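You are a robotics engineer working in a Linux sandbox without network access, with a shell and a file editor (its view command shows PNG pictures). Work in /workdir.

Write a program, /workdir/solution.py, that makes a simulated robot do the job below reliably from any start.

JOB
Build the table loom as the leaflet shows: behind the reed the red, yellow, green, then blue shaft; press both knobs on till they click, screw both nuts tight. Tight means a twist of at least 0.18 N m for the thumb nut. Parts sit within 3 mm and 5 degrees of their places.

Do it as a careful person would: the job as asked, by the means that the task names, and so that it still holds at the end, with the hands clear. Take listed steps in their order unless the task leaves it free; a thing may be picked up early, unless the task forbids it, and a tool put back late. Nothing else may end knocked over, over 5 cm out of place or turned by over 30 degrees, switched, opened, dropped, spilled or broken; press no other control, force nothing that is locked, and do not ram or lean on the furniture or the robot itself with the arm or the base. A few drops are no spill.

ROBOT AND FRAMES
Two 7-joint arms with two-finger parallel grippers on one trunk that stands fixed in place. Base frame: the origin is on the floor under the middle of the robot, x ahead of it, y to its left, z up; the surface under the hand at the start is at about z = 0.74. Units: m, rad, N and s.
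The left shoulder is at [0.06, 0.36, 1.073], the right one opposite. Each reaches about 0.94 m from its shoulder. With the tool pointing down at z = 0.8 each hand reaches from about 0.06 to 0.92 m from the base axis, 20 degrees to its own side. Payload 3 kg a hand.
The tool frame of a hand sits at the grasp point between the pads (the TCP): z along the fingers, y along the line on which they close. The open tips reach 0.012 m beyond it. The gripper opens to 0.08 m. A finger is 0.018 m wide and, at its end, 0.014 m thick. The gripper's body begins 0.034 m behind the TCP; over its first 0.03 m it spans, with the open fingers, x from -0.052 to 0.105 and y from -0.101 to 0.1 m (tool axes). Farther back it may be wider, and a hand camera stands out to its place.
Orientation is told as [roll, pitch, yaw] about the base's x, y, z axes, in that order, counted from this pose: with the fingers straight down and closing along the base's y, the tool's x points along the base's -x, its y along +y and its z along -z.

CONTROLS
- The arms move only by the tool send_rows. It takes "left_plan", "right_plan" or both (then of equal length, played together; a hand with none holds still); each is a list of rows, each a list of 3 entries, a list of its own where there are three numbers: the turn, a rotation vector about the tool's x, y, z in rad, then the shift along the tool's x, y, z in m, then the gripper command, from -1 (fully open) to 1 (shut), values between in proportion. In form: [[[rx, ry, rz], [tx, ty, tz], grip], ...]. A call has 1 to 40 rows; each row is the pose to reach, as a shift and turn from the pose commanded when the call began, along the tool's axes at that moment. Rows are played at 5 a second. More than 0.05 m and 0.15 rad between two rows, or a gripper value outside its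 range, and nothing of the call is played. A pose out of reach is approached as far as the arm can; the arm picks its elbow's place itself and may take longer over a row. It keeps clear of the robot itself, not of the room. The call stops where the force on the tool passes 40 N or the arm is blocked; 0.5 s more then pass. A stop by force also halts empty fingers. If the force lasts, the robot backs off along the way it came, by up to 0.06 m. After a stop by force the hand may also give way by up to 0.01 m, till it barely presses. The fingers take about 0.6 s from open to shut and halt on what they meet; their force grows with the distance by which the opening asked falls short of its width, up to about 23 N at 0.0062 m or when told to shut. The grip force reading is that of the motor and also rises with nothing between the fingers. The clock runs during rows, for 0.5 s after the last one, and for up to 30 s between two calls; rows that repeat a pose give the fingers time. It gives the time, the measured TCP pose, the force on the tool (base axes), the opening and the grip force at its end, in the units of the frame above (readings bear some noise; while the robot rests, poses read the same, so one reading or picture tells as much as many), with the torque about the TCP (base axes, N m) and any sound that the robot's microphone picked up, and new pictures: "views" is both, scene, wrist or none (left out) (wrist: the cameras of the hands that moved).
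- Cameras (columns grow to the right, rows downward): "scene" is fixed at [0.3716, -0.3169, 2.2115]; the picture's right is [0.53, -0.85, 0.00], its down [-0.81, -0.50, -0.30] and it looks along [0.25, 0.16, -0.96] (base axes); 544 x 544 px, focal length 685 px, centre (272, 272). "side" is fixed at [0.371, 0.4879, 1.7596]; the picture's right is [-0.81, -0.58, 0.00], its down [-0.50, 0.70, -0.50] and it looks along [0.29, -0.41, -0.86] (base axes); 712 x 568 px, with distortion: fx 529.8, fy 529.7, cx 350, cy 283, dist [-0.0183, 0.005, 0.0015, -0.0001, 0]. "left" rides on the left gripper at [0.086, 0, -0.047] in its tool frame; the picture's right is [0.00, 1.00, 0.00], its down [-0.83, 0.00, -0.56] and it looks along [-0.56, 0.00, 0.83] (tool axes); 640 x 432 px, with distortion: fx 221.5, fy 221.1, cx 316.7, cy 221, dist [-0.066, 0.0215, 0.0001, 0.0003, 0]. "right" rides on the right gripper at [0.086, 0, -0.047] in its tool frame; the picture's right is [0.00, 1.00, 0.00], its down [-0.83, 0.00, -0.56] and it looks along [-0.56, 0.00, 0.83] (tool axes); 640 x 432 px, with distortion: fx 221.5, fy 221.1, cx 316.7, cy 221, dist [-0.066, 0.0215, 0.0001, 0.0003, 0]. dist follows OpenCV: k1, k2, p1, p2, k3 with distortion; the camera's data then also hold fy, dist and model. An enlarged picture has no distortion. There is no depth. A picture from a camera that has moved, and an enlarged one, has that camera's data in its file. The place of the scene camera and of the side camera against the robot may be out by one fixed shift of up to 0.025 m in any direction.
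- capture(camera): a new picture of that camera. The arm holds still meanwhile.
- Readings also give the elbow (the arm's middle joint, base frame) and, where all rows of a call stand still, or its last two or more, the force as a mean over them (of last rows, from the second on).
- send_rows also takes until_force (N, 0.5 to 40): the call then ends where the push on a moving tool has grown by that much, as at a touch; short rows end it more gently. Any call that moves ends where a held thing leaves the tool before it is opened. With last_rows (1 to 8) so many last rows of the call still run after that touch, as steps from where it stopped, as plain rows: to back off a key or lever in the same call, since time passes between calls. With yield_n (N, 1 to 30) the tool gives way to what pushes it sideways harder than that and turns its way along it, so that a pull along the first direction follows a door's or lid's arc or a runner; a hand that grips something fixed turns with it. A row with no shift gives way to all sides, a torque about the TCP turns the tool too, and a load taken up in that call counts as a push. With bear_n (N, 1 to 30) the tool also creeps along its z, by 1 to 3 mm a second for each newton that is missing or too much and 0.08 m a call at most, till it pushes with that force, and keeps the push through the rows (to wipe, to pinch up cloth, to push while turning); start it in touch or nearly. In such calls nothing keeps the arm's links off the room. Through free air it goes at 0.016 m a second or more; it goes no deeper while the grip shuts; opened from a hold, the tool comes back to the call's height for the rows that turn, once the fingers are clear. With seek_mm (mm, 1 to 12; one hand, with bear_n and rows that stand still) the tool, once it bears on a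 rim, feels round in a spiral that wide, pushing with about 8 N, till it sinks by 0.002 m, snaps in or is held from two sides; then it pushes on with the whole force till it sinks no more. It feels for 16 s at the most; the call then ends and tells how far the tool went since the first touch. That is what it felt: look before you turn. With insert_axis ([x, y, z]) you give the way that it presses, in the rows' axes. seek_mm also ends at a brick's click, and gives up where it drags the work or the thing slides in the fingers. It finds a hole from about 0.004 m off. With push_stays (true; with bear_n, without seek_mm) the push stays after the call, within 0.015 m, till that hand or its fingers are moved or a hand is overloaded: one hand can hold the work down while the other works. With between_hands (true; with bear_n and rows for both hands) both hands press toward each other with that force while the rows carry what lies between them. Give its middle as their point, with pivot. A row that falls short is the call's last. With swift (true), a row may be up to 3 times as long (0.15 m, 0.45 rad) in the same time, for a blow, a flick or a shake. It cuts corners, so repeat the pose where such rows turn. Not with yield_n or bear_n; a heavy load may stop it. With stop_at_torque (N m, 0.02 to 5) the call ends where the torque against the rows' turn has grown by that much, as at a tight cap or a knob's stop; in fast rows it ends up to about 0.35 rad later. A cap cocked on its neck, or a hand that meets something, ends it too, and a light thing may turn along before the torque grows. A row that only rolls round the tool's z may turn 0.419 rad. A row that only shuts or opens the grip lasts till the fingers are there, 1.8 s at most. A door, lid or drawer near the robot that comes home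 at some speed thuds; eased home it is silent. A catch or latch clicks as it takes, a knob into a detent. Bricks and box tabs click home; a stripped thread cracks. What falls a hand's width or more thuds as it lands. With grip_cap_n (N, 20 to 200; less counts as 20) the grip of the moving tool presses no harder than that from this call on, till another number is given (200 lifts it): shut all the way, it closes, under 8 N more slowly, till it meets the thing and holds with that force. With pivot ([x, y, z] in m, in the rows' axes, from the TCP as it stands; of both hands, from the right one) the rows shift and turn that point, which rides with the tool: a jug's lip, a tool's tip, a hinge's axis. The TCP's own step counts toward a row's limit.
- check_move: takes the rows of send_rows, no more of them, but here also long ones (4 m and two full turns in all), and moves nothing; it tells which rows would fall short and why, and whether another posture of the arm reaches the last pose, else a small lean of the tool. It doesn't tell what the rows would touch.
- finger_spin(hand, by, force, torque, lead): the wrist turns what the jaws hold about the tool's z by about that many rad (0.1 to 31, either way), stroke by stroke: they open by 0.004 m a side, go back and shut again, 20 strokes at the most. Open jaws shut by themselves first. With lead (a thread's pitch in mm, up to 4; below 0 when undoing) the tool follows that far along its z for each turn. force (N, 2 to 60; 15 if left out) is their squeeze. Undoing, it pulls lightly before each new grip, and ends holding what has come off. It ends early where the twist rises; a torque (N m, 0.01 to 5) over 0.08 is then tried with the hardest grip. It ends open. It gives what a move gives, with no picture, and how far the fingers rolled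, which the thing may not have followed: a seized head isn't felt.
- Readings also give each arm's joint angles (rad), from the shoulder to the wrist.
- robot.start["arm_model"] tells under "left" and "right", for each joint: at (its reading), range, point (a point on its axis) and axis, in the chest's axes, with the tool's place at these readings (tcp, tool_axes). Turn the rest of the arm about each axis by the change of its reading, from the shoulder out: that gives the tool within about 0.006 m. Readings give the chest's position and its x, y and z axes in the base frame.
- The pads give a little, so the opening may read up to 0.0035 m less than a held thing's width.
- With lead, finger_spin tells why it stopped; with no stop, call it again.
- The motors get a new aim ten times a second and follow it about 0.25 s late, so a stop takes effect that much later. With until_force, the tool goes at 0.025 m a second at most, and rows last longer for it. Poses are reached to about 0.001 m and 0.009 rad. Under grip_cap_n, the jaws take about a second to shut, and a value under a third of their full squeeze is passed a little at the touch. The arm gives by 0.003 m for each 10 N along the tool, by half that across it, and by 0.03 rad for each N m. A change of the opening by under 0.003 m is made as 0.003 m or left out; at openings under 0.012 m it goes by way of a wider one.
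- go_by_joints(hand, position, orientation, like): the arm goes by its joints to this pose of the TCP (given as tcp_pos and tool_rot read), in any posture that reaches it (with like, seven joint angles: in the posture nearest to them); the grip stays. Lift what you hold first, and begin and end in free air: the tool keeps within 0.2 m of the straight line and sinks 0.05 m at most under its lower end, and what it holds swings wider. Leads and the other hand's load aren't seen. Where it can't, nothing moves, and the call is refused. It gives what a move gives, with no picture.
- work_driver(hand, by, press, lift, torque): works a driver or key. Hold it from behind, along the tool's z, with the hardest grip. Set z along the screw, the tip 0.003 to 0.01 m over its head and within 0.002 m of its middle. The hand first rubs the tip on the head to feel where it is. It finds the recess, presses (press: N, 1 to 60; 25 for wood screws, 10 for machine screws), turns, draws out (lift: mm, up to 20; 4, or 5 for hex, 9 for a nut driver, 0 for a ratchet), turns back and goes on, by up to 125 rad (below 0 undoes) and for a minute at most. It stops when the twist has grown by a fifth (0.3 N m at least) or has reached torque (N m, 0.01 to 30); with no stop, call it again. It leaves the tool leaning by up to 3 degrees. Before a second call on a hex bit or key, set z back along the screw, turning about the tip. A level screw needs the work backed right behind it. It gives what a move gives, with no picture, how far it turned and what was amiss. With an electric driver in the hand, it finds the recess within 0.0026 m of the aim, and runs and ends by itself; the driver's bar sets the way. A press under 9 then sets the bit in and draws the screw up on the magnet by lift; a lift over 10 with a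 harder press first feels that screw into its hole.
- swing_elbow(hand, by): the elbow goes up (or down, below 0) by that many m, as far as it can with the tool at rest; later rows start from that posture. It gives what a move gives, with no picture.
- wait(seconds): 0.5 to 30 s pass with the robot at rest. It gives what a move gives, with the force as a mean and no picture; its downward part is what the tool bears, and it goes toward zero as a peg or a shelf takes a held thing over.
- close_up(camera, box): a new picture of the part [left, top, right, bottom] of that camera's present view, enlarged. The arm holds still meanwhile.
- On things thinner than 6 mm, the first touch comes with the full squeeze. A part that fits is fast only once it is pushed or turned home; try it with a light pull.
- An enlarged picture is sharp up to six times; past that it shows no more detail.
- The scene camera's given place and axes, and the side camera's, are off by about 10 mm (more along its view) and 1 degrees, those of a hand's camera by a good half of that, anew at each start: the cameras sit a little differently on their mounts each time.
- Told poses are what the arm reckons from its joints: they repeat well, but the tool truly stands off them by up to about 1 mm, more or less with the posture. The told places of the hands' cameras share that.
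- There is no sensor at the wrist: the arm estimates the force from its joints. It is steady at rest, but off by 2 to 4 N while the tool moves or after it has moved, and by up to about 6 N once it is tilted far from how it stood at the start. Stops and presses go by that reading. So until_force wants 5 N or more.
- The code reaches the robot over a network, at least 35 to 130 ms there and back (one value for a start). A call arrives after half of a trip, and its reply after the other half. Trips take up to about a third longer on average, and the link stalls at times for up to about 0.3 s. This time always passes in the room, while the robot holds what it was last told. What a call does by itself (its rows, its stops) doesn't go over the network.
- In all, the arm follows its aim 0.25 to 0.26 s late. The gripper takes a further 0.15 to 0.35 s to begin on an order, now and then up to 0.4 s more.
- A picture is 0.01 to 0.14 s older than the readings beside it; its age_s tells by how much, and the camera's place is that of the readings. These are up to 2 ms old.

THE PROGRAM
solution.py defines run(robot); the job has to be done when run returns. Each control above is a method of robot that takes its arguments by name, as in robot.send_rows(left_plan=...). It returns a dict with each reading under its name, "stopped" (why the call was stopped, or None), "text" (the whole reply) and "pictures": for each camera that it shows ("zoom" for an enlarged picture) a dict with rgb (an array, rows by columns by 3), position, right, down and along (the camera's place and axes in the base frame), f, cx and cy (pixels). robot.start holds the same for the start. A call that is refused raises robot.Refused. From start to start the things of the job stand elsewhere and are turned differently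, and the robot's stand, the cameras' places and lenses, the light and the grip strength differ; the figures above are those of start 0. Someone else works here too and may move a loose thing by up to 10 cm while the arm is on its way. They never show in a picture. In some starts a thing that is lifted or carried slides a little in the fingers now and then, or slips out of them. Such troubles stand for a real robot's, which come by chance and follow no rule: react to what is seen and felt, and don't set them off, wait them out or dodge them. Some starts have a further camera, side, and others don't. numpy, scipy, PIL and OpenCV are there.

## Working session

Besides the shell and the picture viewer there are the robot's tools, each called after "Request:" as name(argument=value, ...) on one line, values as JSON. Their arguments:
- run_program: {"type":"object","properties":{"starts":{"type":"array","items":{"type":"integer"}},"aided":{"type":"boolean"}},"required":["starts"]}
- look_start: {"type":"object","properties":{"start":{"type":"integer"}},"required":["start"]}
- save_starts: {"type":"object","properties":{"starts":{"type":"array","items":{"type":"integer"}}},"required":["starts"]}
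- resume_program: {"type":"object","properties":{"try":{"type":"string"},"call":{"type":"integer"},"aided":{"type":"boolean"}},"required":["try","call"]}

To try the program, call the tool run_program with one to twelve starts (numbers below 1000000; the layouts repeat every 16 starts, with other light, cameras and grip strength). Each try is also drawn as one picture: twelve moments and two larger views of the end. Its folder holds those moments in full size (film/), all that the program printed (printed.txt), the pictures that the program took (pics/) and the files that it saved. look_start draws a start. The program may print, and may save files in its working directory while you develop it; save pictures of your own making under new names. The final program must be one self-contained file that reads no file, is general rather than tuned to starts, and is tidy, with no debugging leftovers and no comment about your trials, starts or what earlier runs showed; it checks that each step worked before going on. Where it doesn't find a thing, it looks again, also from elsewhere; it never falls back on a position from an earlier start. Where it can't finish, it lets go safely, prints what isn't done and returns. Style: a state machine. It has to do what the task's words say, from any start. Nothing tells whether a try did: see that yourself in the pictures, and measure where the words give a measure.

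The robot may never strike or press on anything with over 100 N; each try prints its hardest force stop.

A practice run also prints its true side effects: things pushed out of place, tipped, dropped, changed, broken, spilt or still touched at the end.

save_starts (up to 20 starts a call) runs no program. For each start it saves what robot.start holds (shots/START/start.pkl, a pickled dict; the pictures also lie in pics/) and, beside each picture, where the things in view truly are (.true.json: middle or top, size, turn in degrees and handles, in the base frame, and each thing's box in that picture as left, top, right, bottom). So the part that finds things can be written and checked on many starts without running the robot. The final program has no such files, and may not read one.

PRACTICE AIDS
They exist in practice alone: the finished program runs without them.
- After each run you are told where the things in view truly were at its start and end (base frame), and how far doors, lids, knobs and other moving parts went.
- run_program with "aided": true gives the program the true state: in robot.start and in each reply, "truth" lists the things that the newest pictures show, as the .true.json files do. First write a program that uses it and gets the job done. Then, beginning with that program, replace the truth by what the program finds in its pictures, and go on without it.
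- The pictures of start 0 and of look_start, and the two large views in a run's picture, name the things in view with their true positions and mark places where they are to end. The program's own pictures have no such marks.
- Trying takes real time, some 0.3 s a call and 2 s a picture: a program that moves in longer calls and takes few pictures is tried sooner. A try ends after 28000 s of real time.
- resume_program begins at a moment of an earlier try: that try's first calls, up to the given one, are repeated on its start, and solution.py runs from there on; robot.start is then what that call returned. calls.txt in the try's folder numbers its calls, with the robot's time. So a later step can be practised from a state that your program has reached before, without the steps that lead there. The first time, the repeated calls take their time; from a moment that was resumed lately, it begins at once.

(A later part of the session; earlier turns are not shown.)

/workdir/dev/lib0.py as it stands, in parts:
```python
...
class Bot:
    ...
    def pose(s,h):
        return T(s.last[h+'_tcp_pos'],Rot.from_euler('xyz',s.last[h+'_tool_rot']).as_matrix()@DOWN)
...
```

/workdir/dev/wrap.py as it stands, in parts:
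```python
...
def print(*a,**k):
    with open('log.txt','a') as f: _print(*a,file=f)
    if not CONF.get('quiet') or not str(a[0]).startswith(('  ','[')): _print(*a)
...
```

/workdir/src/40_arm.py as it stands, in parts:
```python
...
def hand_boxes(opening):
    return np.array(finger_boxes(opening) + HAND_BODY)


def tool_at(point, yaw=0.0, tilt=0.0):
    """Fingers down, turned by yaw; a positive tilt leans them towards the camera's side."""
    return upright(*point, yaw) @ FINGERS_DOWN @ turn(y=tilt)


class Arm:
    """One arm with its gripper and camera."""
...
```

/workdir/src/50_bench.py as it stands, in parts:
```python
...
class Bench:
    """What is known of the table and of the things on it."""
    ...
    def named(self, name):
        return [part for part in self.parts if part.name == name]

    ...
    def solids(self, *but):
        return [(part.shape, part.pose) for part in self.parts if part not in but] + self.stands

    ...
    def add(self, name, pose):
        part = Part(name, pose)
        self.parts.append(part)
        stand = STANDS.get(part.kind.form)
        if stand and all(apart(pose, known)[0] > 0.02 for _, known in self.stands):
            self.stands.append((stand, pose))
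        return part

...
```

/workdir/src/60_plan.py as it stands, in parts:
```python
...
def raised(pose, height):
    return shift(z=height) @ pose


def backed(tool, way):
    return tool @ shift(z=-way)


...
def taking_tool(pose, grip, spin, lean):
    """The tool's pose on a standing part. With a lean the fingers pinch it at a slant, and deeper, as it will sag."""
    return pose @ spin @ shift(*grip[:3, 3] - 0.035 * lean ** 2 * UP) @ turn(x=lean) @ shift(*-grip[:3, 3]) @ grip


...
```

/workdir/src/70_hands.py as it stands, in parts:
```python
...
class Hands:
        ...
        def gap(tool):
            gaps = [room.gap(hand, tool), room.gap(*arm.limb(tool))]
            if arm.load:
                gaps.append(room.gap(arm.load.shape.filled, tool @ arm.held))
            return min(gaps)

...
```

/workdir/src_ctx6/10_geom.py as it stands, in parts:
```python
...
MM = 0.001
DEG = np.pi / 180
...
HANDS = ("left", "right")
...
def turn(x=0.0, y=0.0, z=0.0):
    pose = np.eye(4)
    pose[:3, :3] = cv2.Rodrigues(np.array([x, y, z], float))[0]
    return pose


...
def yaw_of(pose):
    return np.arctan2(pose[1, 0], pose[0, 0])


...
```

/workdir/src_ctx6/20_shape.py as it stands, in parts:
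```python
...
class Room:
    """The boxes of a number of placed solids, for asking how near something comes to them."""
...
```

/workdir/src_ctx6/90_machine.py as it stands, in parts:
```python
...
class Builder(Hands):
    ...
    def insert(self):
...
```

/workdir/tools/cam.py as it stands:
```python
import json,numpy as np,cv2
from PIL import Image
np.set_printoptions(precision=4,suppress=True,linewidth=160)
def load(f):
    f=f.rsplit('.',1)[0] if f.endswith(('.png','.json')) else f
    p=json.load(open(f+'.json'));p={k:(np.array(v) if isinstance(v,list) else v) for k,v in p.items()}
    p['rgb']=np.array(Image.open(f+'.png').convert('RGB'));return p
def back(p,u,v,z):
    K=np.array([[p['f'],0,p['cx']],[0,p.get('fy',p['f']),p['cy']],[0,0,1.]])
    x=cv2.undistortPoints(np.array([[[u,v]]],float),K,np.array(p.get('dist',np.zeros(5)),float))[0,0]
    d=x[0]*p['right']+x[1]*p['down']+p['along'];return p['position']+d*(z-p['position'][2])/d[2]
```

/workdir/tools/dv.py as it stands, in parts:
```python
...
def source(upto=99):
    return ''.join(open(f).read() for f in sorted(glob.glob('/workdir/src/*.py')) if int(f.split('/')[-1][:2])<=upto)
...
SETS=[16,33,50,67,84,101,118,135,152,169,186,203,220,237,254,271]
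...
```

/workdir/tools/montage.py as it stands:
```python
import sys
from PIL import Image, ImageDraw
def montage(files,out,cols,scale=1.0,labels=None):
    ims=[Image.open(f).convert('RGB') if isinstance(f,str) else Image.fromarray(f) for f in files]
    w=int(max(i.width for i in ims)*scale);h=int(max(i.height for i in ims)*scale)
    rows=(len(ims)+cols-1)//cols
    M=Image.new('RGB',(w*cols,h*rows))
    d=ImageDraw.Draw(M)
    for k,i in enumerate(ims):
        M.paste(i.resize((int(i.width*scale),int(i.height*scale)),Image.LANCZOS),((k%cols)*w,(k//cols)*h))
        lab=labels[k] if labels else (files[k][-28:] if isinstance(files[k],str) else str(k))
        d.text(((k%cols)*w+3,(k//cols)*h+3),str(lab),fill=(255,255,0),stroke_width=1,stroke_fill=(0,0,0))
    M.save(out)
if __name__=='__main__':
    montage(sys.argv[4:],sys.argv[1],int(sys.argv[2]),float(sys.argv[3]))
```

```bash
cd /workdir && cat src/40_arm.py src/50_bench.py
```

```text
# ---------------------------------------------------------------- the arms

FINGERS_DOWN = np.diag([-1.0, 1.0, -1.0, 1.0])
FULL_OPEN = 0.08
SHUT = 0.0
WRIST_BACK, WRIST_ASIDE, WRIST_REACH = 0.207, 0.088, 0.715
UPPER_ARM, FOREARM = 0.327, 0.393
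FINGER = [(18, 13.5, (-6, 12)), (19, 17, (-11, -6)), (20, 21, (-18, -11)), (22, 26, (-34, -18))]
HAND_BODY = [
    block(40, 202, (-107, -34)), block((-52, 0), 36, (-85, -45)), block((72, 112), 30, (-86, -49)),
    block((0, 90), 20, (-110, -70)), block(96, 96, (-170, -107)), block(130, 130, (-270, -150))]


class Setback(Exception):
    """A step did not work out; the state machine may try it again."""


def finger_boxes(opening):
    gap = opening / 2 / MM
    return [block(wide, (s * gap, s * (gap + thick)), span) for s in (-1, 1) for wide, thick, span in FINGER]


def hand_boxes(opening):
    return np.array(finger_boxes(opening) + HAND_BODY)


def tool_at(point, yaw=0.0, tilt=0.0):
    """Fingers down, turned by yaw; a positive tilt leans them towards the camera's side."""
    return upright(*point, yaw) @ FINGERS_DOWN @ turn(y=tilt)


class Arm:
    """One arm with its gripper and camera."""

    def __init__(self, robot, name):
        self.robot, self.name = robot, name
        self.sign = 1 if name == "left" else -1
        start = robot.start
        self.shoulder = np.array(start["chest position"]) + start["arm_model"][name]["point"][1]
        self.told = ""
        self.read(start)
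        self.aim = self.pose
        self.opening = FULL_OPEN
        picture = start["pictures"][name]
        self.frame = np.array(picture["rgb"].shape[1::-1], float)
        self.optics = picture["f"], np.array([picture["cx"], picture["cy"]]), picture.get("dist", (0, 0))
        self.lens = inverse(self.pose) @ View(picture).told
        self.mount, self.white = np.eye(4), np.zeros(3)
        self.home = tool_at((0.36, 0.5 * self.sign, 1.1))
        self.load, self.held, self.other = None, None, None
        self.shunned = []

    def read(self, reply):
        name = self.name
        self.pose = shift(*reply[name + "_tcp_pos"])
        self.pose[:3, :3] = Rotation.from_euler("xyz", reply[name + "_tool_rot"]).as_matrix()
        self.pose = self.pose @ FINGERS_DOWN
        self.force = np.array(reply[name + "_ft_force"])
        self.torque = np.array(reply[name + "_wrist_torque"])
        self.width = reply[name + "_gripper_width"]
        self.told += reply["text"]
        return reply

    @property
    def point(self):
        return self.pose[:3, 3]

    @property
    def bereft(self):
        """Whether the fingers have lost their load."""
        return bool(self.load) and self.width < 0.5 * self.load.grasp.width

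    def slack(self, pose):
        """How far a tool pose lies inside the arm's reach."""
        span = pose[:3, 3] - WRIST_BACK * pose[:3, 2] - self.shoulder
        along = span @ pose[:3, 2]
        return WRIST_REACH - np.hypot(np.sqrt(span @ span - along ** 2) - WRIST_ASIDE, along)

    def limb(self, pose):
        """Boxes round the wrist and the forearm, with the elbow up, and the pose of their frame."""
        x, y, _ = apply(inverse(pose), self.shoulder)
        frame = pose @ turn(z=np.arctan2(y, x))
        wrist = np.array([WRIST_ASIDE, 0, -WRIST_BACK])
        span = self.shoulder - apply(frame, wrist)
        length, ahead = np.linalg.norm(span), unit(span)
        along = min(FOREARM, (length ** 2 + FOREARM ** 2 - UPPER_ARM ** 2) / (2 * length))
        to_elbow = along * ahead + np.sqrt(FOREARM ** 2 - along ** 2) * unit(UP - ahead * ahead[2])
        middles = wrist + np.outer([0, 0.25, 0.5], to_elbow @ frame[:3, :3])
        return middles[:, None] + block(100, 150, 100), frame

    def drawn_in(self, pose):
        """The pose itself or, if that is out of reach, the first one in reach on the way to the shoulder."""
        inward = unit((self.shoulder - pose[:3, 3]) * (1 - UP))
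        for _ in range(8):
            pose = shift(*inward * max(0.0, -self.slack(pose))) @ pose
        return pose

    def winding(self, pose):
        """How far the last joint stands from the middle of its range, and the yaw unwound to suit."""
        span = pose[:3, 3] - WRIST_BACK * pose[:3, 2] - self.shoulder
        middle = np.arctan2(span[1], span[0]) - self.sign * 45 * DEG
        wound = wrap(np.arctan2(-pose[0, 1], pose[1, 1]) - middle)
        return wound, middle + wound

    def between(self, a, b, step=0.04, swing=0.13):
        """Poses on the straight way from a to b, which yaw the way round that the wrist allows."""
        yaws = [self.winding(pose)[1] for pose in (a, b)]
        if apart(a, b)[1] < 30 * DEG:
            yaws[1] = yaws[0] + wrap(yaws[1] - yaws[0])
        leans = [turn(z=-yaw) @ pose for yaw, pose in zip(yaws, (a, b))]
        angle = np.hypot(yaws[1] - yaws[0], apart(*leans)[1])
        count = max(1, int(np.ceil(max(apart(a, b)[0] / step, angle / swing))))
        poses = []
        for share in np.arange(1, count + 1) / count:
            pose = turn(z=yaws[0] + share * (yaws[1] - yaws[0])) @ blend(*leans, share)
            pose[:3, 3] = a[:3, 3] + share * (b[:3, 3] - a[:3, 3])
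            poses.append(pose)
        return poses

    def through(self, start, goals, **pace):
        return [pose for a, b in zip([start] + list(goals), goals) for pose in self.between(a, b, **pace)]

    def plan(self, poses):
        steps = [untwist(inverse(self.aim) @ pose) for pose in poses]
        grip = float(np.clip(1 - 2 * self.opening / FULL_OPEN, -1, 1))
        return {self.name + "_plan": [[s[3:].tolist(), s[:3].tolist(), grip] for s in steps]}

    def play(self, poses, **options):
        """Sends poses as rows, counted from the last aim. Returns why the arm stopped, or None."""
        while poses:
            count = 1
            while count < min(40, len(poses)) and apart(self.aim, poses[count])[1] < 2.7:
                count += 1
            reply = self.read(self.robot.send_rows(**self.plan(poses[:count]), **options))
            self.other.read(reply)
            self.aim, poses = self.pose if reply["stopped"] else poses[count - 1], poses[count:]
            if self.bereft:
                raise Setback(f"the {self.load.name} has slipped out of the fingers")
            if reply["stopped"]:
                return reply["stopped"]
        return None

    def go(self, *goals, step=0.04, **options):
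        """Moves through free air, taking out the error that the last move left."""
        self.aim = self.pose
        poses = self.through(self.pose, goals, step=step)
        stopped = self.play(poses + poses[-1:], **options)
        if not stopped and 0.002 < apart(self.pose, goals[-1])[0] < 0.03:
            self.aim = self.pose
            stopped = self.play([goals[-1]] * 2, **options)
        return stopped

    def centre(self, point, goal):
        """Shifts the tool until a point that rides with it lies on the z axis of goal, as nearly as the arm steps."""
        for _ in range(4):
            off = apply(inverse(goal) @ self.pose, point)[:2]
            if np.abs(off).max() < 0.0005:
                return
            self.play([shift(*goal[:3, :2] @ (-off * (np.abs(off) > 0.0003))) @ self.aim])

    def close_in(self, goal, force=10):
        """Goes the last way to a pose slowly. Returns why it stopped short, or None."""
        return self.play(self.between(self.aim, goal, step=0.005) + [goal], until_force=force)

    def jaws(self, opening, **options):
        self.opening = opening
        self.play([self.aim] * 2, **options)

    def spin(self, angle, pitch, torque):
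        """Turns what lies between the fingers. Returns how far they rolled and whether the twist stopped them."""
        reply = self.read(self.robot.finger_spin(hand=self.name, by=angle, lead=pitch / MM, torque=torque))
        self.aim, self.opening = self.pose, self.width
        return reply["fingers rolled"], "twist" in (reply["stopped"] or "")

    def unwind(self):
        """Goes home by the joints, into the posture that the arm had at the start."""
        angles = Rotation.from_matrix((self.home @ FINGERS_DOWN)[:3, :3]).as_euler("xyz")
        self.read(self.robot.go_by_joints(hand=self.name, position=self.home[:3, 3].tolist(), orientation=angles.tolist(),
                                          like=self.robot.start[self.name + "_joint angles"]))
        self.aim = self.pose

    def look(self, points, most=5.0):
        """An enlarged picture that holds the points as far as the camera sees them."""
        focal, centre, bend = self.optics
        seen = apply(inverse(self.pose @ self.lens @ self.mount), np.asarray(points))
        rays = np.clip(seen[:, :2] / np.maximum(seen[:, 2:], 0.01), -1.6, 1.6)
        square = np.sum(rays ** 2, 1, keepdims=True)
        pixels = rays * (1 + bend[0] * square + bend[1] * square ** 2) * focal + centre
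        low, high = np.clip([pixels.min(0) - 8, pixels.max(0) + 8], 0, self.frame)
        half = self.frame / 2 * np.clip(np.max((high - low) / self.frame), 1 / most, 1)
        middle = np.clip((low + high) / 2, half, self.frame - half)
        reply = self.robot.close_up(camera=self.name, box=np.r_[middle - half, middle + half].tolist())
        view = View(reply["pictures"]["zoom"], self.mount)
        view.white = self.white
        view.own = [(Shape(finger_boxes(self.width) + HAND_BODY[:1]), self.pose)]
        if self.load:
            view.load = [(self.load.shape, self.pose @ self.held)]
        return view


# ---------------------------------------------------------------- the loom and the bench

FRAME = ("side", "beam", "post", "top")


class Seat:
    """A place in the loom, in mm in the base's frame, for a kind of part.

    depth is the way from the first possible touch to the place; hosts name the seats that carry it.
    """

    def __init__(self, name, kind, at, depth, hosts=(), yaw=0, pitch=0, drop=0):
        self.name, self.kind, self.hosts = name, kind, hosts
        self.pose = upright(*np.array(at) * MM, yaw * DEG) @ turn(y=pitch * DEG)
        self.depth, self.drop = depth * MM, drop * MM
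        self.part = None


def leaflet():
    """The steps of the leaflet in their order; the seats within one step may be filled in any order."""
    ends = (("left", -1), ("right", 1))
    sides, posts = ("left side", "right side"), ("left post", "right post")
    rollers = (("cloth", -92), ("warp", 92))
    return [
        [Seat(end + " side", "side", (113 * s, 0, 10), 16, yaw=90) for end, s in ends],
        [Seat(use + " roller", use + " roller", (0, y, 79), 36, sides) for use, y in rollers],
        [Seat(use + " knob", "knob", (123, y, 79), 19, (use + " roller",), pitch=90) for use, y in rollers],
        [Seat(end + " beam", "beam", (0, y, 94), 10, sides) for end, y in (("front", -132), ("back", 132))],
        [Seat(end + " post", "post", (87 * s, 14, 10), 16, yaw=90 * s) for end, s in ends],
        *[[Seat(paint + " shaft", paint + " shaft", (0, 24 * k - 22, 62), 114, posts)] for k, paint in enumerate(SHAFT_ORDER)],
        [Seat("castle top", "castle top", (0, 14, 176), 28, posts)],
        [Seat(end + " nut", "nut", (91 * s, 14, 192), 12, (end + " post",), drop=6) for end, s in ends],
        [Seat("reed", "reed", (0, -58, 10), 16, drop=10.5)],
        [Seat("reed cap", "reed cap", (0, -58, 135), 10, ("reed",))],
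    ]


class Part:
    """One part of the loom, loose or in its seat."""

    def __init__(self, name, pose):
        self.name, self.kind, self.pose = name, KINDS[name], pose
        self.shape, self.grasp = self.kind.shape, GRASPS[self.kind.form]
        self.seat, self.place = None, None


class Bench:
    """What is known of the table and of the things on it."""

    def __init__(self, bounds, base):
        self.bounds = bounds
        (front, right), (_, left) = bounds / MM
        self.table = Shape([block((front, 2000), (right, left), (TABLE_Z / MM - 100, TABLE_Z / MM))]), np.eye(4)
        self.base = Part("base", base)
        self.base.place = np.eye(4)
        self.parts, self.stands = [self.base], []
        self.free = np.zeros([len(np.arange(low, high, GRAIN)) for low, high in bounds.T], bool)

    def named(self, name):
        return [part for part in self.parts if part.name == name]

    def hosts(self, seat):
        return [part for part in self.parts if part.seat and part.seat.name in seat.hosts]

    def actual(self, seat, place):
        """Where a place in the base's frame is to be found, as the hosts of its seat stand."""
        moved = [inverse(self.base.pose) @ host.pose @ inverse(host.place) for host in self.hosts(seat)]
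        if len(moved) == 2:
            mouth = apply(place, seat.depth * UP)
            touch = np.array([(host.place[0, 3], *mouth[1:]) for host in self.hosts(seat)])
            off = np.array([apply(change, point) for change, point in zip(moved, touch)]) - touch
            yaw = (off[1, 1] - off[0, 1]) / (touch[1, 0] - touch[0, 0])
            moved = [shift(*mouth + off.mean(0)) @ turn(z=yaw) @ shift(*-mouth)]
        return self.base.pose @ (moved or [np.eye(4)])[0] @ place

    def frame(self):
        """The base with the fitted parts that have next to no play in it."""
        return [self.base] + [part for part in self.parts if part.seat and part.kind.form in FRAME]

    def whole(self):
        return Group([(part.shape, part.place) for part in self.frame()])

    def unfitted(self):
        return self.solids(self.base, *(part for part in self.parts if part.seat))

    def loose(self, name):
        return [part for part in self.named(name) if not part.seat]

    def lacking(self):
        return [name for name, kind in KINDS.items() if len(self.named(name)) < kind.count]

    def solids(self, *but):
        return [(part.shape, part.pose) for part in self.parts if part not in but] + self.stands

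    def room(self, *but):
        return Room(self.solids(*but) + [self.table])

    def add(self, name, pose):
        part = Part(name, pose)
        self.parts.append(part)
        stand = STANDS.get(part.kind.form)
        if stand and all(apart(pose, known)[0] > 0.02 for _, known in self.stands):
            self.stands.append((stand, pose))
        return part

    def workplace(self):
        """Where the base has yet to go: square at the table's front, beside the stands. None once it is there."""
        yaw = np.sign(yaw_of(self.base.pose)) * np.pi / 2
        beside = max(apply(pose, shape.corners)[:, 1].max() for shape, pose in self.stands)
        goal = upright(self.bounds[0, 0] + 0.095, beside + 0.19, TABLE_Z, yaw)
        distance, angle = apart(self.base.pose, goal)
        return None if any(part.seat for part in self.parts) or (distance < 0.018 and angle < 3 * DEG) else goal

    def foreseen(self, steps, part):
        """The bench as it will be when the turn of a part has come, and the seats that are open to it."""
        later, goal = copy.copy(self), self.workplace()
        later.parts = [known if known is part else copy.copy(known) for known in self.parts]
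        later.base = later.parts[0]
        later.base.pose = self.base.pose if goal is None else goal
        for step in steps:
            seats = [seat for seat in step if seat.kind == part.name]
            if seats:
                return later, seats
            for seat in step:
                for other in later.loose(seat.kind)[:1]:
                    other.pose, other.seat = later.base.pose @ seat.pose, seat

    def move_base(self, pose):
        """The base is found at pose, and with it all that is fitted."""
        change = pose @ inverse(self.base.pose)
        for part in self.parts:
            if part.seat or part is self.base:
                part.pose = change @ part.pose

    def cells(self, solids, margin=0.0):
        """The cells of the table's map that lie under solids, or under the hull of each group of them."""
        covered = np.zeros(self.free.shape, np.uint8)
        for group in solids:
            hull = cv2.convexHull(np.vstack([footprint(shape, pose, self.bounds[0]) for shape, pose in group]))
            cv2.fillConvexPoly(covered, hull, 1)
            cv2.polylines(covered, [hull], True, 1, 1 + 2 * int(margin / GRAIN))
        return covered > 0
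```

```bash
cd /workdir && cat src/70_hands.py; cat dev/p2.py; cat dev/wrap.py; cat tools/off.py
```

```text
# ---------------------------------------------------------------- moving about and looking

CARRY_ROOM = 0.03
SURE = 0.45


def patch(y, half, xs=(0.45, 1.05)):
    """The corners of a strip across the table."""
    return [(x, y + side * half, TABLE_Z) for x in xs for side in (-1, 1)]


class Hands:
    """Both arms at the bench: their ways through free air and what their cameras find."""

    def __init__(self, robot):
        self.robot = robot
        self.arms = [Arm(robot, name) for name in HANDS]
        self.arms[0].other, self.arms[1].other = self.arms[::-1]
        self.bench, self.lost = None, None

    def route(self, arm, goal):
        """The lowest way up, across and down that keeps hand and load clear of the known things."""
        if not self.bench:
            return [goal]
        room, hand = self.bench.room(arm.load), hand_boxes(arm.width)

        def gap(tool):
            gaps = [room.gap(hand, tool), room.gap(*arm.limb(tool))]
            if arm.load:
                gaps.append(room.gap(arm.load.shape.filled, tool @ arm.held))
            return min(gaps)

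        start, best = arm.pose, (-np.inf, None)
        ends = gap(start), gap(goal)
        for level in min(start[2, 3], goal[2, 3]) + np.arange(0, 0.42, 0.03):
            tops = [arm.drawn_in(raised(end, max(0, level - end[2, 3]))) for end in (start, goal)]
            legs = ((start, tops[0], ends[0]), (*tops, CARRY_ROOM), (tops[1], goal, ends[1]))
            lack = min(gap(tool) - min(needed, CARRY_ROOM) for a, b, needed in legs
                       for tool in arm.between(a, b, step=0.02))
            if lack > best[0] + 0.001:
                best = lack, tops + [goal]
            if lack > -0.002:
                break
        return best[1]

    def travel(self, arm, goal):
        """Takes a hand to a pose in free air, after sending the other one out of the way."""
        idle = arm.other
        if apart(idle.pose, idle.home)[0] > 0.05:
            self.cross(idle, idle.home)
        self.cross(arm, goal)

    def cross(self, arm, goal):
        if apart(arm.pose, goal)[0] < 0.03 and apart(arm.pose, goal)[1] < 0.1:
            stopped = arm.go(goal, step=0.015)
        else:
            stopped = arm.go(*self.route(arm, goal), step=0.035 if arm.load else 0.045)
        distance, angle = apart(arm.pose, goal)
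        if stopped or distance > 0.01 or angle > 0.08:
            arm.shunned.append(goal)
            raise Setback(f"the {arm.name} hand did not get to its place: {stopped or 'out of reach'}")

    def squeeze(self, arm, way):
        """Moves one hand by a short way and the other by as much against it. Returns the force between them."""
        goals = {arm: shift(*way) @ arm.aim, arm.other: shift(*-way) @ arm.other.aim}
        plans = [hand.plan([goal] * 2) for hand, goal in goals.items()]
        reply = self.robot.send_rows(**plans[0], **plans[1])
        for hand, goal in goals.items():
            hand.read(reply)
            hand.aim = hand.pose if reply["stopped"] else goal
        return (arm.other.force - arm.force) @ unit(way) / 2

    def look_from_above(self, y, half=0.2):
        """A view straight down on a strip of the table, by the nearer hand."""
        arm = self.arms[int(y < 0)]
        self.travel(arm, arm.drawn_in(tool_at((0.72, y, 1.16), np.pi, 28 * DEG)))
        return arm.look(patch(y, half))

    def look_from_front(self, y, half=0.22):
        arm = self.arms[int(y < 0)]
        self.travel(arm, arm.drawn_in(tool_at((0.6, y, 1.13))))
        return arm.look(patch(y, half))

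    def look_over(self, part):
        """Views of the loom and of one part in it, from above and from two sides."""
        base, (x, y, _) = self.bench.base, part.pose[:3, 3]
        arm, views = self.arms[int(y < base.pose[1, 3] + 0.05)], []
        for ahead, yaw in ((-0.02, 0), (0.02, np.pi)):
            self.travel(arm, arm.drawn_in(tool_at((x + ahead, y, 1.03), yaw * -arm.sign)))
            views += [arm.look(apply(base.pose @ shift(z=0.08), 1.1 * base.shape.corners))]
            views += [] if part is base else self.study(arm, part.shape, part.pose)
        return views

    def find_table(self, aside):
        """Looks over the table with both cameras. Returns its bounds and about where the base lies."""
        views = []
        for arm in self.arms:
            y = 0.25 * arm.sign + aside
            self.cross(arm, tool_at((0.6, y, 1.13)))
            wide = arm.look(patch(y, 0.7))
            arm.white = wide.white = table_white(wide)
            views += [wide, arm.look(patch(y, 0.22))]
        bounds = table_bounds(views)
        return bounds, rough_place(views, KINDS["base"], bounds)

    def calibrate(self, arm, base):
        """Learns how a camera sits on its hand by looking at the base from four sides. Returns the base's pose."""
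        shape, s, views = SHAPES["base"], arm.sign, []
        corners = apply(base @ shift(z=0.02), shape.corners * 1.08)
        for x, y, z, yaw, tilt in ((-0.14, -0.03, 1.0, 60, 0), (-0.1, 0, 1.0, 0, 0), (-0.1, 0.04, 1.0, -90, 0),
                                   (-0.09, 0.02, 1.02, -175, 22)):
            self.travel(arm, arm.drawn_in(tool_at((base[0, 3] + x, base[1, 3] + y * s, z), yaw * s * DEG, tilt * DEG)))
            views.append(arm.look(corners))
        for _ in range(2):
            fits = [(np.eye(4), base @ turn(z=flip)) for flip in (0, np.pi)]
            for _ in range(3):
                fits = [calibrate(views, shape, *fit[:2]) for fit in fits]
            mount, pose, merit = max(fits, key=lambda fit: fit[2])
            note("calibrate", str([round(fit[2], 2) for fit in fits]), mount, pose)
            if merit > 0.72:
                arm.mount = mount
                return pose
            base = rough_place(views, KINDS["base"], base[:2, 3] + [[-0.12], [0.12]])
            if base is None:
                break
        raise Setback(f"the {arm.name} camera does not make out the base")

    def sweep(self, bounds, aside=0.0):
        """Views of the whole table from above and from the front."""
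        right, left = bounds[:, 1] + (0.26, -0.16)
        ys = np.linspace(left, right, 5) + aside
        views = []
        for strip in (ys[ys >= 0], ys[ys < 0][::-1]):
            views += [self.look_from_above(y) for y in strip[::-1]]
            views += [self.look_from_front(y) for y in strip[::2]]
        return views

    def spot(self, views, name, bounds=None):
        """Enters in the bench those parts of a kind that it lacks and that the views show."""
        bench, kind = self.bench, KINDS[name]
        if len(bench.named(name)) < kind.count:
            for merit, pose in candidates(views, kind, bench.bounds if bounds is None else bounds, bench.solids()):
                fixed = [solid for solid in bench.solids() if solid[0] is not STANDS.get(kind.form)]
                clear = Room(fixed).gap(kind.shape.filled, pose) > -0.006
                if merit > SURE and clear and len(bench.named(name)) < kind.count:
                    bench.add(name, pose)
        return len(bench.named(name)) == kind.count

    def find_base(self, views):
        """Looks for the base, with what is fitted in it, about where it was. Tells whether it is found."""
        bench, base = self.bench, self.bench.base
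        wide = base.pose[:2, 3] + np.array([[-1], [1]]) * (0.12 + base.kind.margin)
        room = np.ones(plan_view(views[0], views[0].tone, wide, 0)[1].shape, bool)
        guesses = [base.pose] + [pose for view in views for _, pose in propose(view, base.kind, wide, room, 2)]
        fits = []
        for guess in guesses:
            guess = guess @ turn(z=np.pi * (guess[:3, 0] @ base.pose[:3, 0] < 0))
            fits.append(settle(views, bench.whole(), guess, standing(base.shape, 0.008), bench.unfitted()))
        pose, merit = max(fits, key=lambda fit: fit[1])
        note("found base", merit, inverse(base.pose) @ pose, views, [(base.shape, pose)])
        if merit > SURE:
            bench.move_base(pose)
        return merit > SURE

    def study(self, arm, shape, pose):
        """Views of a solid: the whole of it and, where it is long, each end enlarged."""
        views = [arm.look(apply(pose, shape.corners + 0.012 * np.sign(shape.corners - shape.bounds.mean(0))))]
        if shape.bounds[1, 0] > 0.05:
            for end in shape.bounds[:, 0]:
                near = np.c_[np.clip(shape.corners[:, 0], end - 0.06, end + 0.06), shape.corners[:, 1:]]
                views.append(arm.look(apply(pose, near)))
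        return views

    def feel(self, arm, views):
        """Measures how the load sits between the fingers. Returns how well it is seen."""
        part, best = arm.load, (None, -1)
        others, views = self.bench.solids(part), [copy.copy(view) for view in views]
        for view in views:
            view.load = []
        for play in (0.0005, 0.003, 0.009):
            spread = np.array([play, 0.0003, play, 0.002, 10 * play * (part.name != "nut"), 0.003 * (not part.kind.round)])
            fit = settle(views, part.shape, arm.pose @ arm.held, spread, others, inverse(arm.held)[:3, 3])
            best = fit if fit[1] > best[1] + 0.08 else best
            if best[1] > 0.85:
                break
        note("held", best[1], inverse(arm.pose @ arm.held) @ best[0] if best[1] else None)
        if best[1] > SURE:
            arm.held = inverse(arm.pose) @ best[0]
        part.pose = arm.pose @ arm.held
        return best[1]

    def gauge(self, views, seat):
        """Measures where the base and the hosts of a seat stand."""
        bench, base = self.bench, self.bench.base
        loads = [arm.load for arm in self.arms]
        spread = np.array([0.004, 0.004, 0.001, 0.003, 0.003, 0.02])
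        pose, merit = settle(views, bench.whole(), base.pose, spread, bench.solids(*bench.frame(), *loads))
        note("base", merit, inverse(base.pose) @ pose)
        if merit < SURE:
            self.lost = base
            raise Setback("the loom is not where it was")
        bench.move_base(pose)
        for host in bench.hosts(seat):
            spread = np.array([0.0025 if host.kind.form == "roller" else 0.0005, 0.0005, 0.0003, 0.012, 0.002, 0.004])
            pose, seen = settle(views, host.shape, base.pose @ host.place, spread, bench.solids(host, *loads))
            note("host", seen, inverse(base.pose @ host.place) @ pose)
            host.pose = pose if seen > SURE else host.pose

    def examine(self, views, part):
        """Measures a fitted part. Returns its pose, if it is seen, and whether that is in its place."""
        bench, best = self.bench, (None, SURE - 0.1)
        goal = bench.actual(part.seat, part.place)
        for play in (0.001, 0.003, 0.008):
            spread = np.array([play, 0.001, play, 0.012, 0.02, 0.006])
            if part.kind.round:
                spread = np.array([0.001, 0.001, play, 0.003, 0.003, 0])
            fit = settle(views, part.shape, goal, spread, bench.solids(part))
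            best = fit if fit[1] > best[1] + 0.1 else best
        pose = best[0]
        note("examine", part.seat.name, best[1], None if pose is None else inverse(goal) @ pose, views, [(part.shape, goal if pose is None else pose)])
        if pose is None:
            return None, False
        middle = part.shape.bounds.mean(0)
        off = np.abs(apply(inverse(goal) @ pose, middle) - middle)
        return pose, np.all(off < (0.006, 0.003, 0.003)) and apart(goal, pose)[1] < 3 * DEG


"""offline full plan over layouts: p2.py [jolt] idx..."""
import sys;sys.path.insert(0,'tools')
from dv import *
exec(source(60))
import time
class R: start=pickle.load(open('shots/0/start.pkl','rb'))
arms=[Arm(R,h) for h in HANDS]
def bench_of(s):
    tb,found=pickle.load(open(f'tmp/found{s}.pkl','rb'));b=Bench(tb,found[0][2])
    for n,m,p in found[1:]: b.add(n,p)
    b.free[:]=True
    return b
def desc(m):
    g=m.grip;t=np.arctan2(g[2,0],-g[2,2])/DEG
    return '%s%.1f(t%.0f o%.0f h%.0f%s)'%(m.arm.name[0].upper(),m.cost,t,g[0,3]*1e3,g[2,3]*1e3,' l%.0f'%(m.lean/DEG) if m.lean else '')
for k in sys.argv[1:]:
    s=SETS[int(k)];t0=time.time();b=bench_of(s);steps=leaflet();line=[]
    for n in range(45):
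        op=[[x for x in st if not x.part] for st in steps if not all(x.part for x in st)]
        if not op: break
        t=time.time()
        m=clearing_move(arms,b,op) or drawing_move(arms,b) or fitting_move(arms,b,op[0])
        t=time.time()-t;tt=' %.0fs'%t if t>5 else ''
        if not m: line.append('FAIL '+op[0][0].name);break
        m.part.pose=m.goal
        if m.seat:
            m.part.seat,m.seat.part,m.part.place=m.seat,m.part,m.place
            if m.cost>3 or tt: line.append(m.seat.name.replace(' shaft','').replace(' roller','R').replace(' ','')[:9]+':'+desc(m)+tt)
        else: line.append(('PARK' if m.part is not b.base else '')+m.part.name.split()[-1]+':'+desc(m)+('@%.2f,%.2f'%tuple(m.goal[:2,3]))+tt)
    print(k,'%.0fs n%d'%(time.time()-t0,n),' '.join(line),flush=True)
import pickle,base64,io,sys,time,traceback,types
from PIL import Image
np.set_printoptions(precision=1,suppress=True,linewidth=200)
class Proxy:
    def __init__(s,robot): s.r=robot;s.calls=0;s.start=robot.start;s.Refused=robot.Refused;s.t=0;s.last=None
    def __getattr__(s,n):
        f=getattr(s.r,n)
        def g(**k):
            s.calls+=1;r=f(**k);s.t=r.get('t',s.t);s.last=r
            if n!='check_move':
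                odd=[l for l in r['text'].split(chr(10)) if l and not l.startswith(('t:','left','right','chest','zoom','stopped'))]
                odd=[l for l in odd if not l.startswith(('fingers rolled','strokes','stops so far'))]
                if r.get('stopped') and 'as much as was asked' not in r['stopped']: odd.append(r['stopped'])
                if odd and n!='close_up': print('   TEXT',n,odd)
            return r
        return g
class Pk(pickle.Pickler):
    def persistent_id(s,o):
        if isinstance(o,Proxy): return 'robot'
        if isinstance(o,type) and o.__name__ in globals() and globals()[o.__name__] is o and o.__module__==Builder.__module__: return 'c:'+o.__name__
        if isinstance(o,Kind): return 'k:'+[n for n in KINDS if KINDS[n] is o][0]
        if isinstance(o,Shape):
            for d in ('SHAPES','STANDS'):
                for n,v in globals()[d].items():
                    if v is o: return 's:%s:%s'%(d,n)
class Un(pickle.Unpickler):
    def persistent_load(s,p):
        if p=='robot': return s.robot
        p=p.split(':')
        return globals()[p[1]] if p[0]=='c' else KINDS[p[1]] if p[0]=='k' else globals()[p[1]][p[2]]
def dumps(o):
    import zlib;b=io.BytesIO();Pk(b).dump(o);return zlib.compress(b.getvalue())
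def loads(b,robot):
    import zlib;u=Un(io.BytesIO(zlib.decompress(b)));u.robot=robot;return u.load()
def six(p): return untwist(p)*1e3
def overlay(views,solids,name):
    tiles=[]
    for v in views:
        img=np.ascontiguousarray(v.rgb.astype(np.uint8))
        for k,(shape,pose) in enumerate(solids):
            if v.load and v.load[0][0] is shape and apart(v.load[0][1],pose)[0]<.005: v=copy.copy(v);v.load=[]
            S=Sight(v,shape,pose,0.002,solids[:k]+solids[k+1:]);L=inverse(v.pose)@pose
            if not S.count: continue
            S.choose(L,0.0003)
            for p,o in zip(v.pixel(apply(L,S.points)),S.agreement(L)): cv2.circle(img,tuple(int(round(a*16)) for a in p),10,(0,255,0) if o else (255,0,0),-1,shift=4)
        tiles.append(cv2.resize(img,(640,432)) if img.shape[:2]!=(432,640) else img)
    while len(tiles)>3 and len(tiles)%3: tiles.append(tiles[0]*0)
    Image.fromarray(np.vstack([np.hstack(tiles[k:k+3]) for k in range(0,len(tiles),3)])).save('ov_%s.jpg'%name,quality=90)
def note(tag,*a):
    a=list(a);out=[]
    if len(a)>=2 and isinstance(a[-2],list) and a[-2] and isinstance(a[-2][0],View):
        overlay(a[-2],a[-1],'%03d_%s'%(P.calls,tag));a=a[:-2]
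    for x in a:
        if isinstance(x,np.ndarray) and x.shape==(4,4): x=six(x)
        out.append('%.2f'%x if isinstance(x,float) else str(x))
    print('  ',tag,*out)
class Stop(BaseException): pass
_print=print
def print(*a,**k):
    with open('log.txt','a') as f: _print(*a,file=f)
    if not CONF.get('quiet') or not str(a[0]).startswith(('  ','[')): _print(*a)
def run(robot):
    global P
    P=Proxy(robot);T0=time.time();n=0;state='survey'
    if CONF['blob']:
        b,state,n,P.calls=loads(base64.b64decode(CONF['blob']),P);state=CONF['state'] or state
        fresh={s.name:s for step in leaflet() for s in step}
        for step in b.steps:
            for s in step:
                for k,v in fresh[s.name].__dict__.items():
                    if k!='part' and (k in('pose','depth','drop') or not hasattr(s,k)): setattr(s,k,v)
    else: b=Builder(P)
    seen={};count=[n];stop=(CONF['stop'] or '').split(':')
    def hook(name):
        f=getattr(Builder,name)
        def g(self):
            seen[name]=seen.get(name,0)+1;count[0]+=1
            open('ck_%03d_%s_call%d.pkl'%(count[0],name,P.calls),'wb').write(dumps((self,name,count[0]-1,P.calls)))
            if name==stop[0] and seen[name]>=int((stop+['1'])[1]): print('STOP at',count[0],name,'call',P.calls);raise Stop
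            m=self.move
            print('[%d] %s c%d t%.0f'%(count[0],name,P.calls,P.t),(m.seat.name if m.seat else 'park '+m.part.name)+' '+m.arm.name[0] if m and name=='sight' else '')
            return f(self)
        setattr(Builder,name,g)
    for name in 'survey search choose sight take draw carry park aim insert screw brace align press release check inspect recover give_up'.split():
        if not hasattr(Builder,name): setattr(Builder,name,lambda s:'done')
        hook(name)
    try: b.run(state)
    except Stop: pass
    open('log_end.txt','w').write('real %.0f cpu %.0f'%(time.time()-T0,time.process_time()))
"""from off import *: the program's names plus wrap helpers, offline"""
import sys;sys.path.insert(0,'/workdir/tools')
from dv import source,montage,survey,truth,SETS
CONF=dict(blob=None,stop=None,state=None)
exec(source()+open('/workdir/dev/wrap.py').read())
import glob
def ck(run,n): return loads(open(glob.glob(f'/workdir/runs/{run}*/ck_{n:03d}_*')[0],'rb').read(),None)[0]
import builtins
print=builtins.print
```

```bash
cd /workdir && cat > dev/c6.py <<'EOF'
import sys;sys.path.insert(0,'tools')
from dv import *
exec(source(60))
class R: start=pickle.load(open('shots/0/start.pkl','rb'))
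arms=[Arm(R,h) for h in HANDS]
def bench_of(s):
    tb,found=pickle.load(open(f'tmp/found{s}.pkl','rb'));b=Bench(tb,found[0][2])
    for n,m,p in found[1:]: b.add(n,p)
    b.free[:]=True
    return b
b=bench_of(SETS[1])
for name in ('warp roller','cloth roller'):
    part=b.named(name)[0]
    print(name,part.pose[:3,3],yaw_of(part.pose)/DEG)
    names=[p.name for p in b.parts if p is not part]+['stand%d'%i for i in range(len(b.stands))]
    sol=b.solids(part)
    for roll in (-16,-14,-12,-10,10,12,14,16):
      for h in (1,2.5,4):
        grip=tool_at((0,0,h*MM))
        spin=turn(x=roll*DEG)
        tool=taking_tool(part.pose,grip,spin,0)
        for spare in (0.001,0.0035):
            hand=hand_boxes(0.031+2*spare)
            out=[]
            for tn,t in (('t',tool),('b2',backed(tool,.02)),('b45',backed(tool,.045)),('r',raised(tool,.02))):
                gs=[(Room([s]).gap(hand,t),n) for s,n in zip(sol+[(part.shape,part.pose@spin)],names+['own'])]
                g=min(gs);out.append('%s %.1f %s'%(tn,g[0]*1e3,g[1]))
            if name.startswith('warp') and h!=4: print(roll,h,spare,out)
EOF
OMP_NUM_THREADS=1 python3 dev/c6.py
```

```text
warp roller [ 0.6625 -0.3653  0.7606] -90.07150022786652
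-16 1 0.001 ['t -11.7 yellow shaft', 'b2 -31.7 yellow shaft', 'b45 -32.4 yellow shaft', 'r -30.9 yellow shaft']
-16 1 0.0035 ['t -11.7 yellow shaft', 'b2 -31.7 yellow shaft', 'b45 -32.4 yellow shaft', 'r -30.9 yellow shaft']
-16 2.5 0.001 ['t -13.2 yellow shaft', 'b2 -33.2 yellow shaft', 'b45 -30.9 yellow shaft', 'r -32.4 yellow shaft']
-16 2.5 0.0035 ['t -13.2 yellow shaft', 'b2 -33.2 yellow shaft', 'b45 -30.9 yellow shaft', 'r -32.4 yellow shaft']
-14 1 0.001 ['t -14.1 yellow shaft', 'b2 -34.1 yellow shaft', 'b45 -29.9 yellow shaft', 'r -29.3 yellow shaft']
-14 1 0.0035 ['t -14.1 yellow shaft', 'b2 -34.1 yellow shaft', 'b45 -29.9 yellow shaft', 'r -29.3 yellow shaft']
-14 2.5 0.001 ['t -15.6 yellow shaft', 'b2 -34.1 yellow shaft', 'b45 -28.4 yellow shaft', 'r -29.3 yellow shaft']
-14 2.5 0.0035 ['t -15.6 yellow shaft', 'b2 -34.1 yellow shaft', 'b45 -28.4 yellow shaft', 'r -29.3 yellow shaft']
-12 1 0.001 ['t -16.6 yellow shaft', 'b2 -30.4 yellow shaft', 'b45 -27.3 yellow shaft', 'r -26.2 yellow shaft']
-12 1 0.0035 ['t -16.6 yellow shaft', 'b2 -30.4 yellow shaft', 'b45 -27.3 yellow shaft', 'r -26.2 yellow shaft']
-12 2.5 0.001 ['t -18.1 yellow shaft', 'b2 -30.4 yellow shaft', 'b45 -25.8 yellow shaft', 'r -26.2 yellow shaft']
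-12 2.5 0.0035 ['t -18.1 yellow shaft', 'b2 -30.4 yellow shaft', 'b45 -25.8 yellow shaft', 'r -26.2 yellow shaft']
-10 1 0.001 ['t -19.3 yellow shaft', 'b2 -26.7 yellow shaft', 'b45 -24.6 yellow shaft', 'r -23.2 yellow shaft']
-10 1 0.0035 ['t -19.3 yellow shaft', 'b2 -26.7 yellow shaft', 'b45 -24.6 yellow shaft', 'r -23.2 yellow shaft']
-10 2.5 0.001 ['t -20.8 yellow shaft', 'b2 -26.7 yellow shaft', 'b45 -23.1 yellow shaft', 'r -23.2 yellow shaft']
-10 2.5 0.0035 ['t -20.8 yellow shaft', 'b2 -26.7 yellow shaft', 'b45 -23.1 yellow shaft', 'r -23.2 yellow shaft']
10 1 0.001 ['t 0.5 stand5', 'b2 1.0 own', 'b45 8.1 yellow shaft', 'r -2.5 own']
10 1 0.0035 ['t -2.0 stand5', 'b2 1.6 yellow shaft', 'b45 8.1 yellow shaft', 'r -1.9 yellow shaft']
10 2.5 0.001 ['t 0.5 stand5', 'b2 1.0 own', 'b45 9.6 yellow shaft', 'r -2.5 own']
10 2.5 0.0035 ['t -2.0 stand5', 'b2 1.6 yellow shaft', 'b45 9.6 yellow shaft', 'r -1.9 yellow shaft']
12 1 0.001 ['t 0.7 stand5', 'b2 1.0 own', 'b45 11.8 yellow shaft', 'r -3.2 own']
12 1 0.0035 ['t -1.8 stand5', 'b2 3.5 own', 'b45 11.8 yellow shaft', 'r -0.7 own']
12 2.5 0.001 ['t 0.7 stand5', 'b2 1.0 own', 'b45 13.3 yellow shaft', 'r -3.2 own']
12 2.5 0.0035 ['t -1.8 stand5', 'b2 3.5 own', 'b45 13.3 yellow shaft', 'r -0.7 own']
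14 1 0.001 ['t -1.9 cloth roller', 'b2 1.0 own', 'b45 15.6 yellow shaft', 'r -3.8 own']
14 1 0.0035 ['t -1.9 cloth roller', 'b2 3.5 own', 'b45 15.6 yellow shaft', 'r -1.3 own']
14 2.5 0.001 ['t -0.4 cloth roller', 'b2 1.0 own', 'b45 17.1 yellow shaft', 'r -3.8 own']
14 2.5 0.0035 ['t -1.5 stand5', 'b2 3.5 own', 'b45 17.1 yellow shaft', 'r -1.3 own']
16 1 0.001 ['t -4.8 cloth roller', 'b2 1.0 own', 'b45 18.5 own', 'r -4.5 own']
16 1 0.0035 ['t -4.8 cloth roller', 'b2 3.5 own', 'b45 18.5 own', 'r -2.0 own']
16 2.5 0.001 ['t -3.3 cloth roller', 'b2 1.0 own', 'b45 20.0 own', 'r -4.5 own']
16 2.5 0.0035 ['t -3.3 cloth roller', 'b2 3.5 own', 'b45 19.1 cloth roller', 'r -2.0 own']
cloth roller [ 0.5888 -0.3656  0.7609] -90.03150968577404
```

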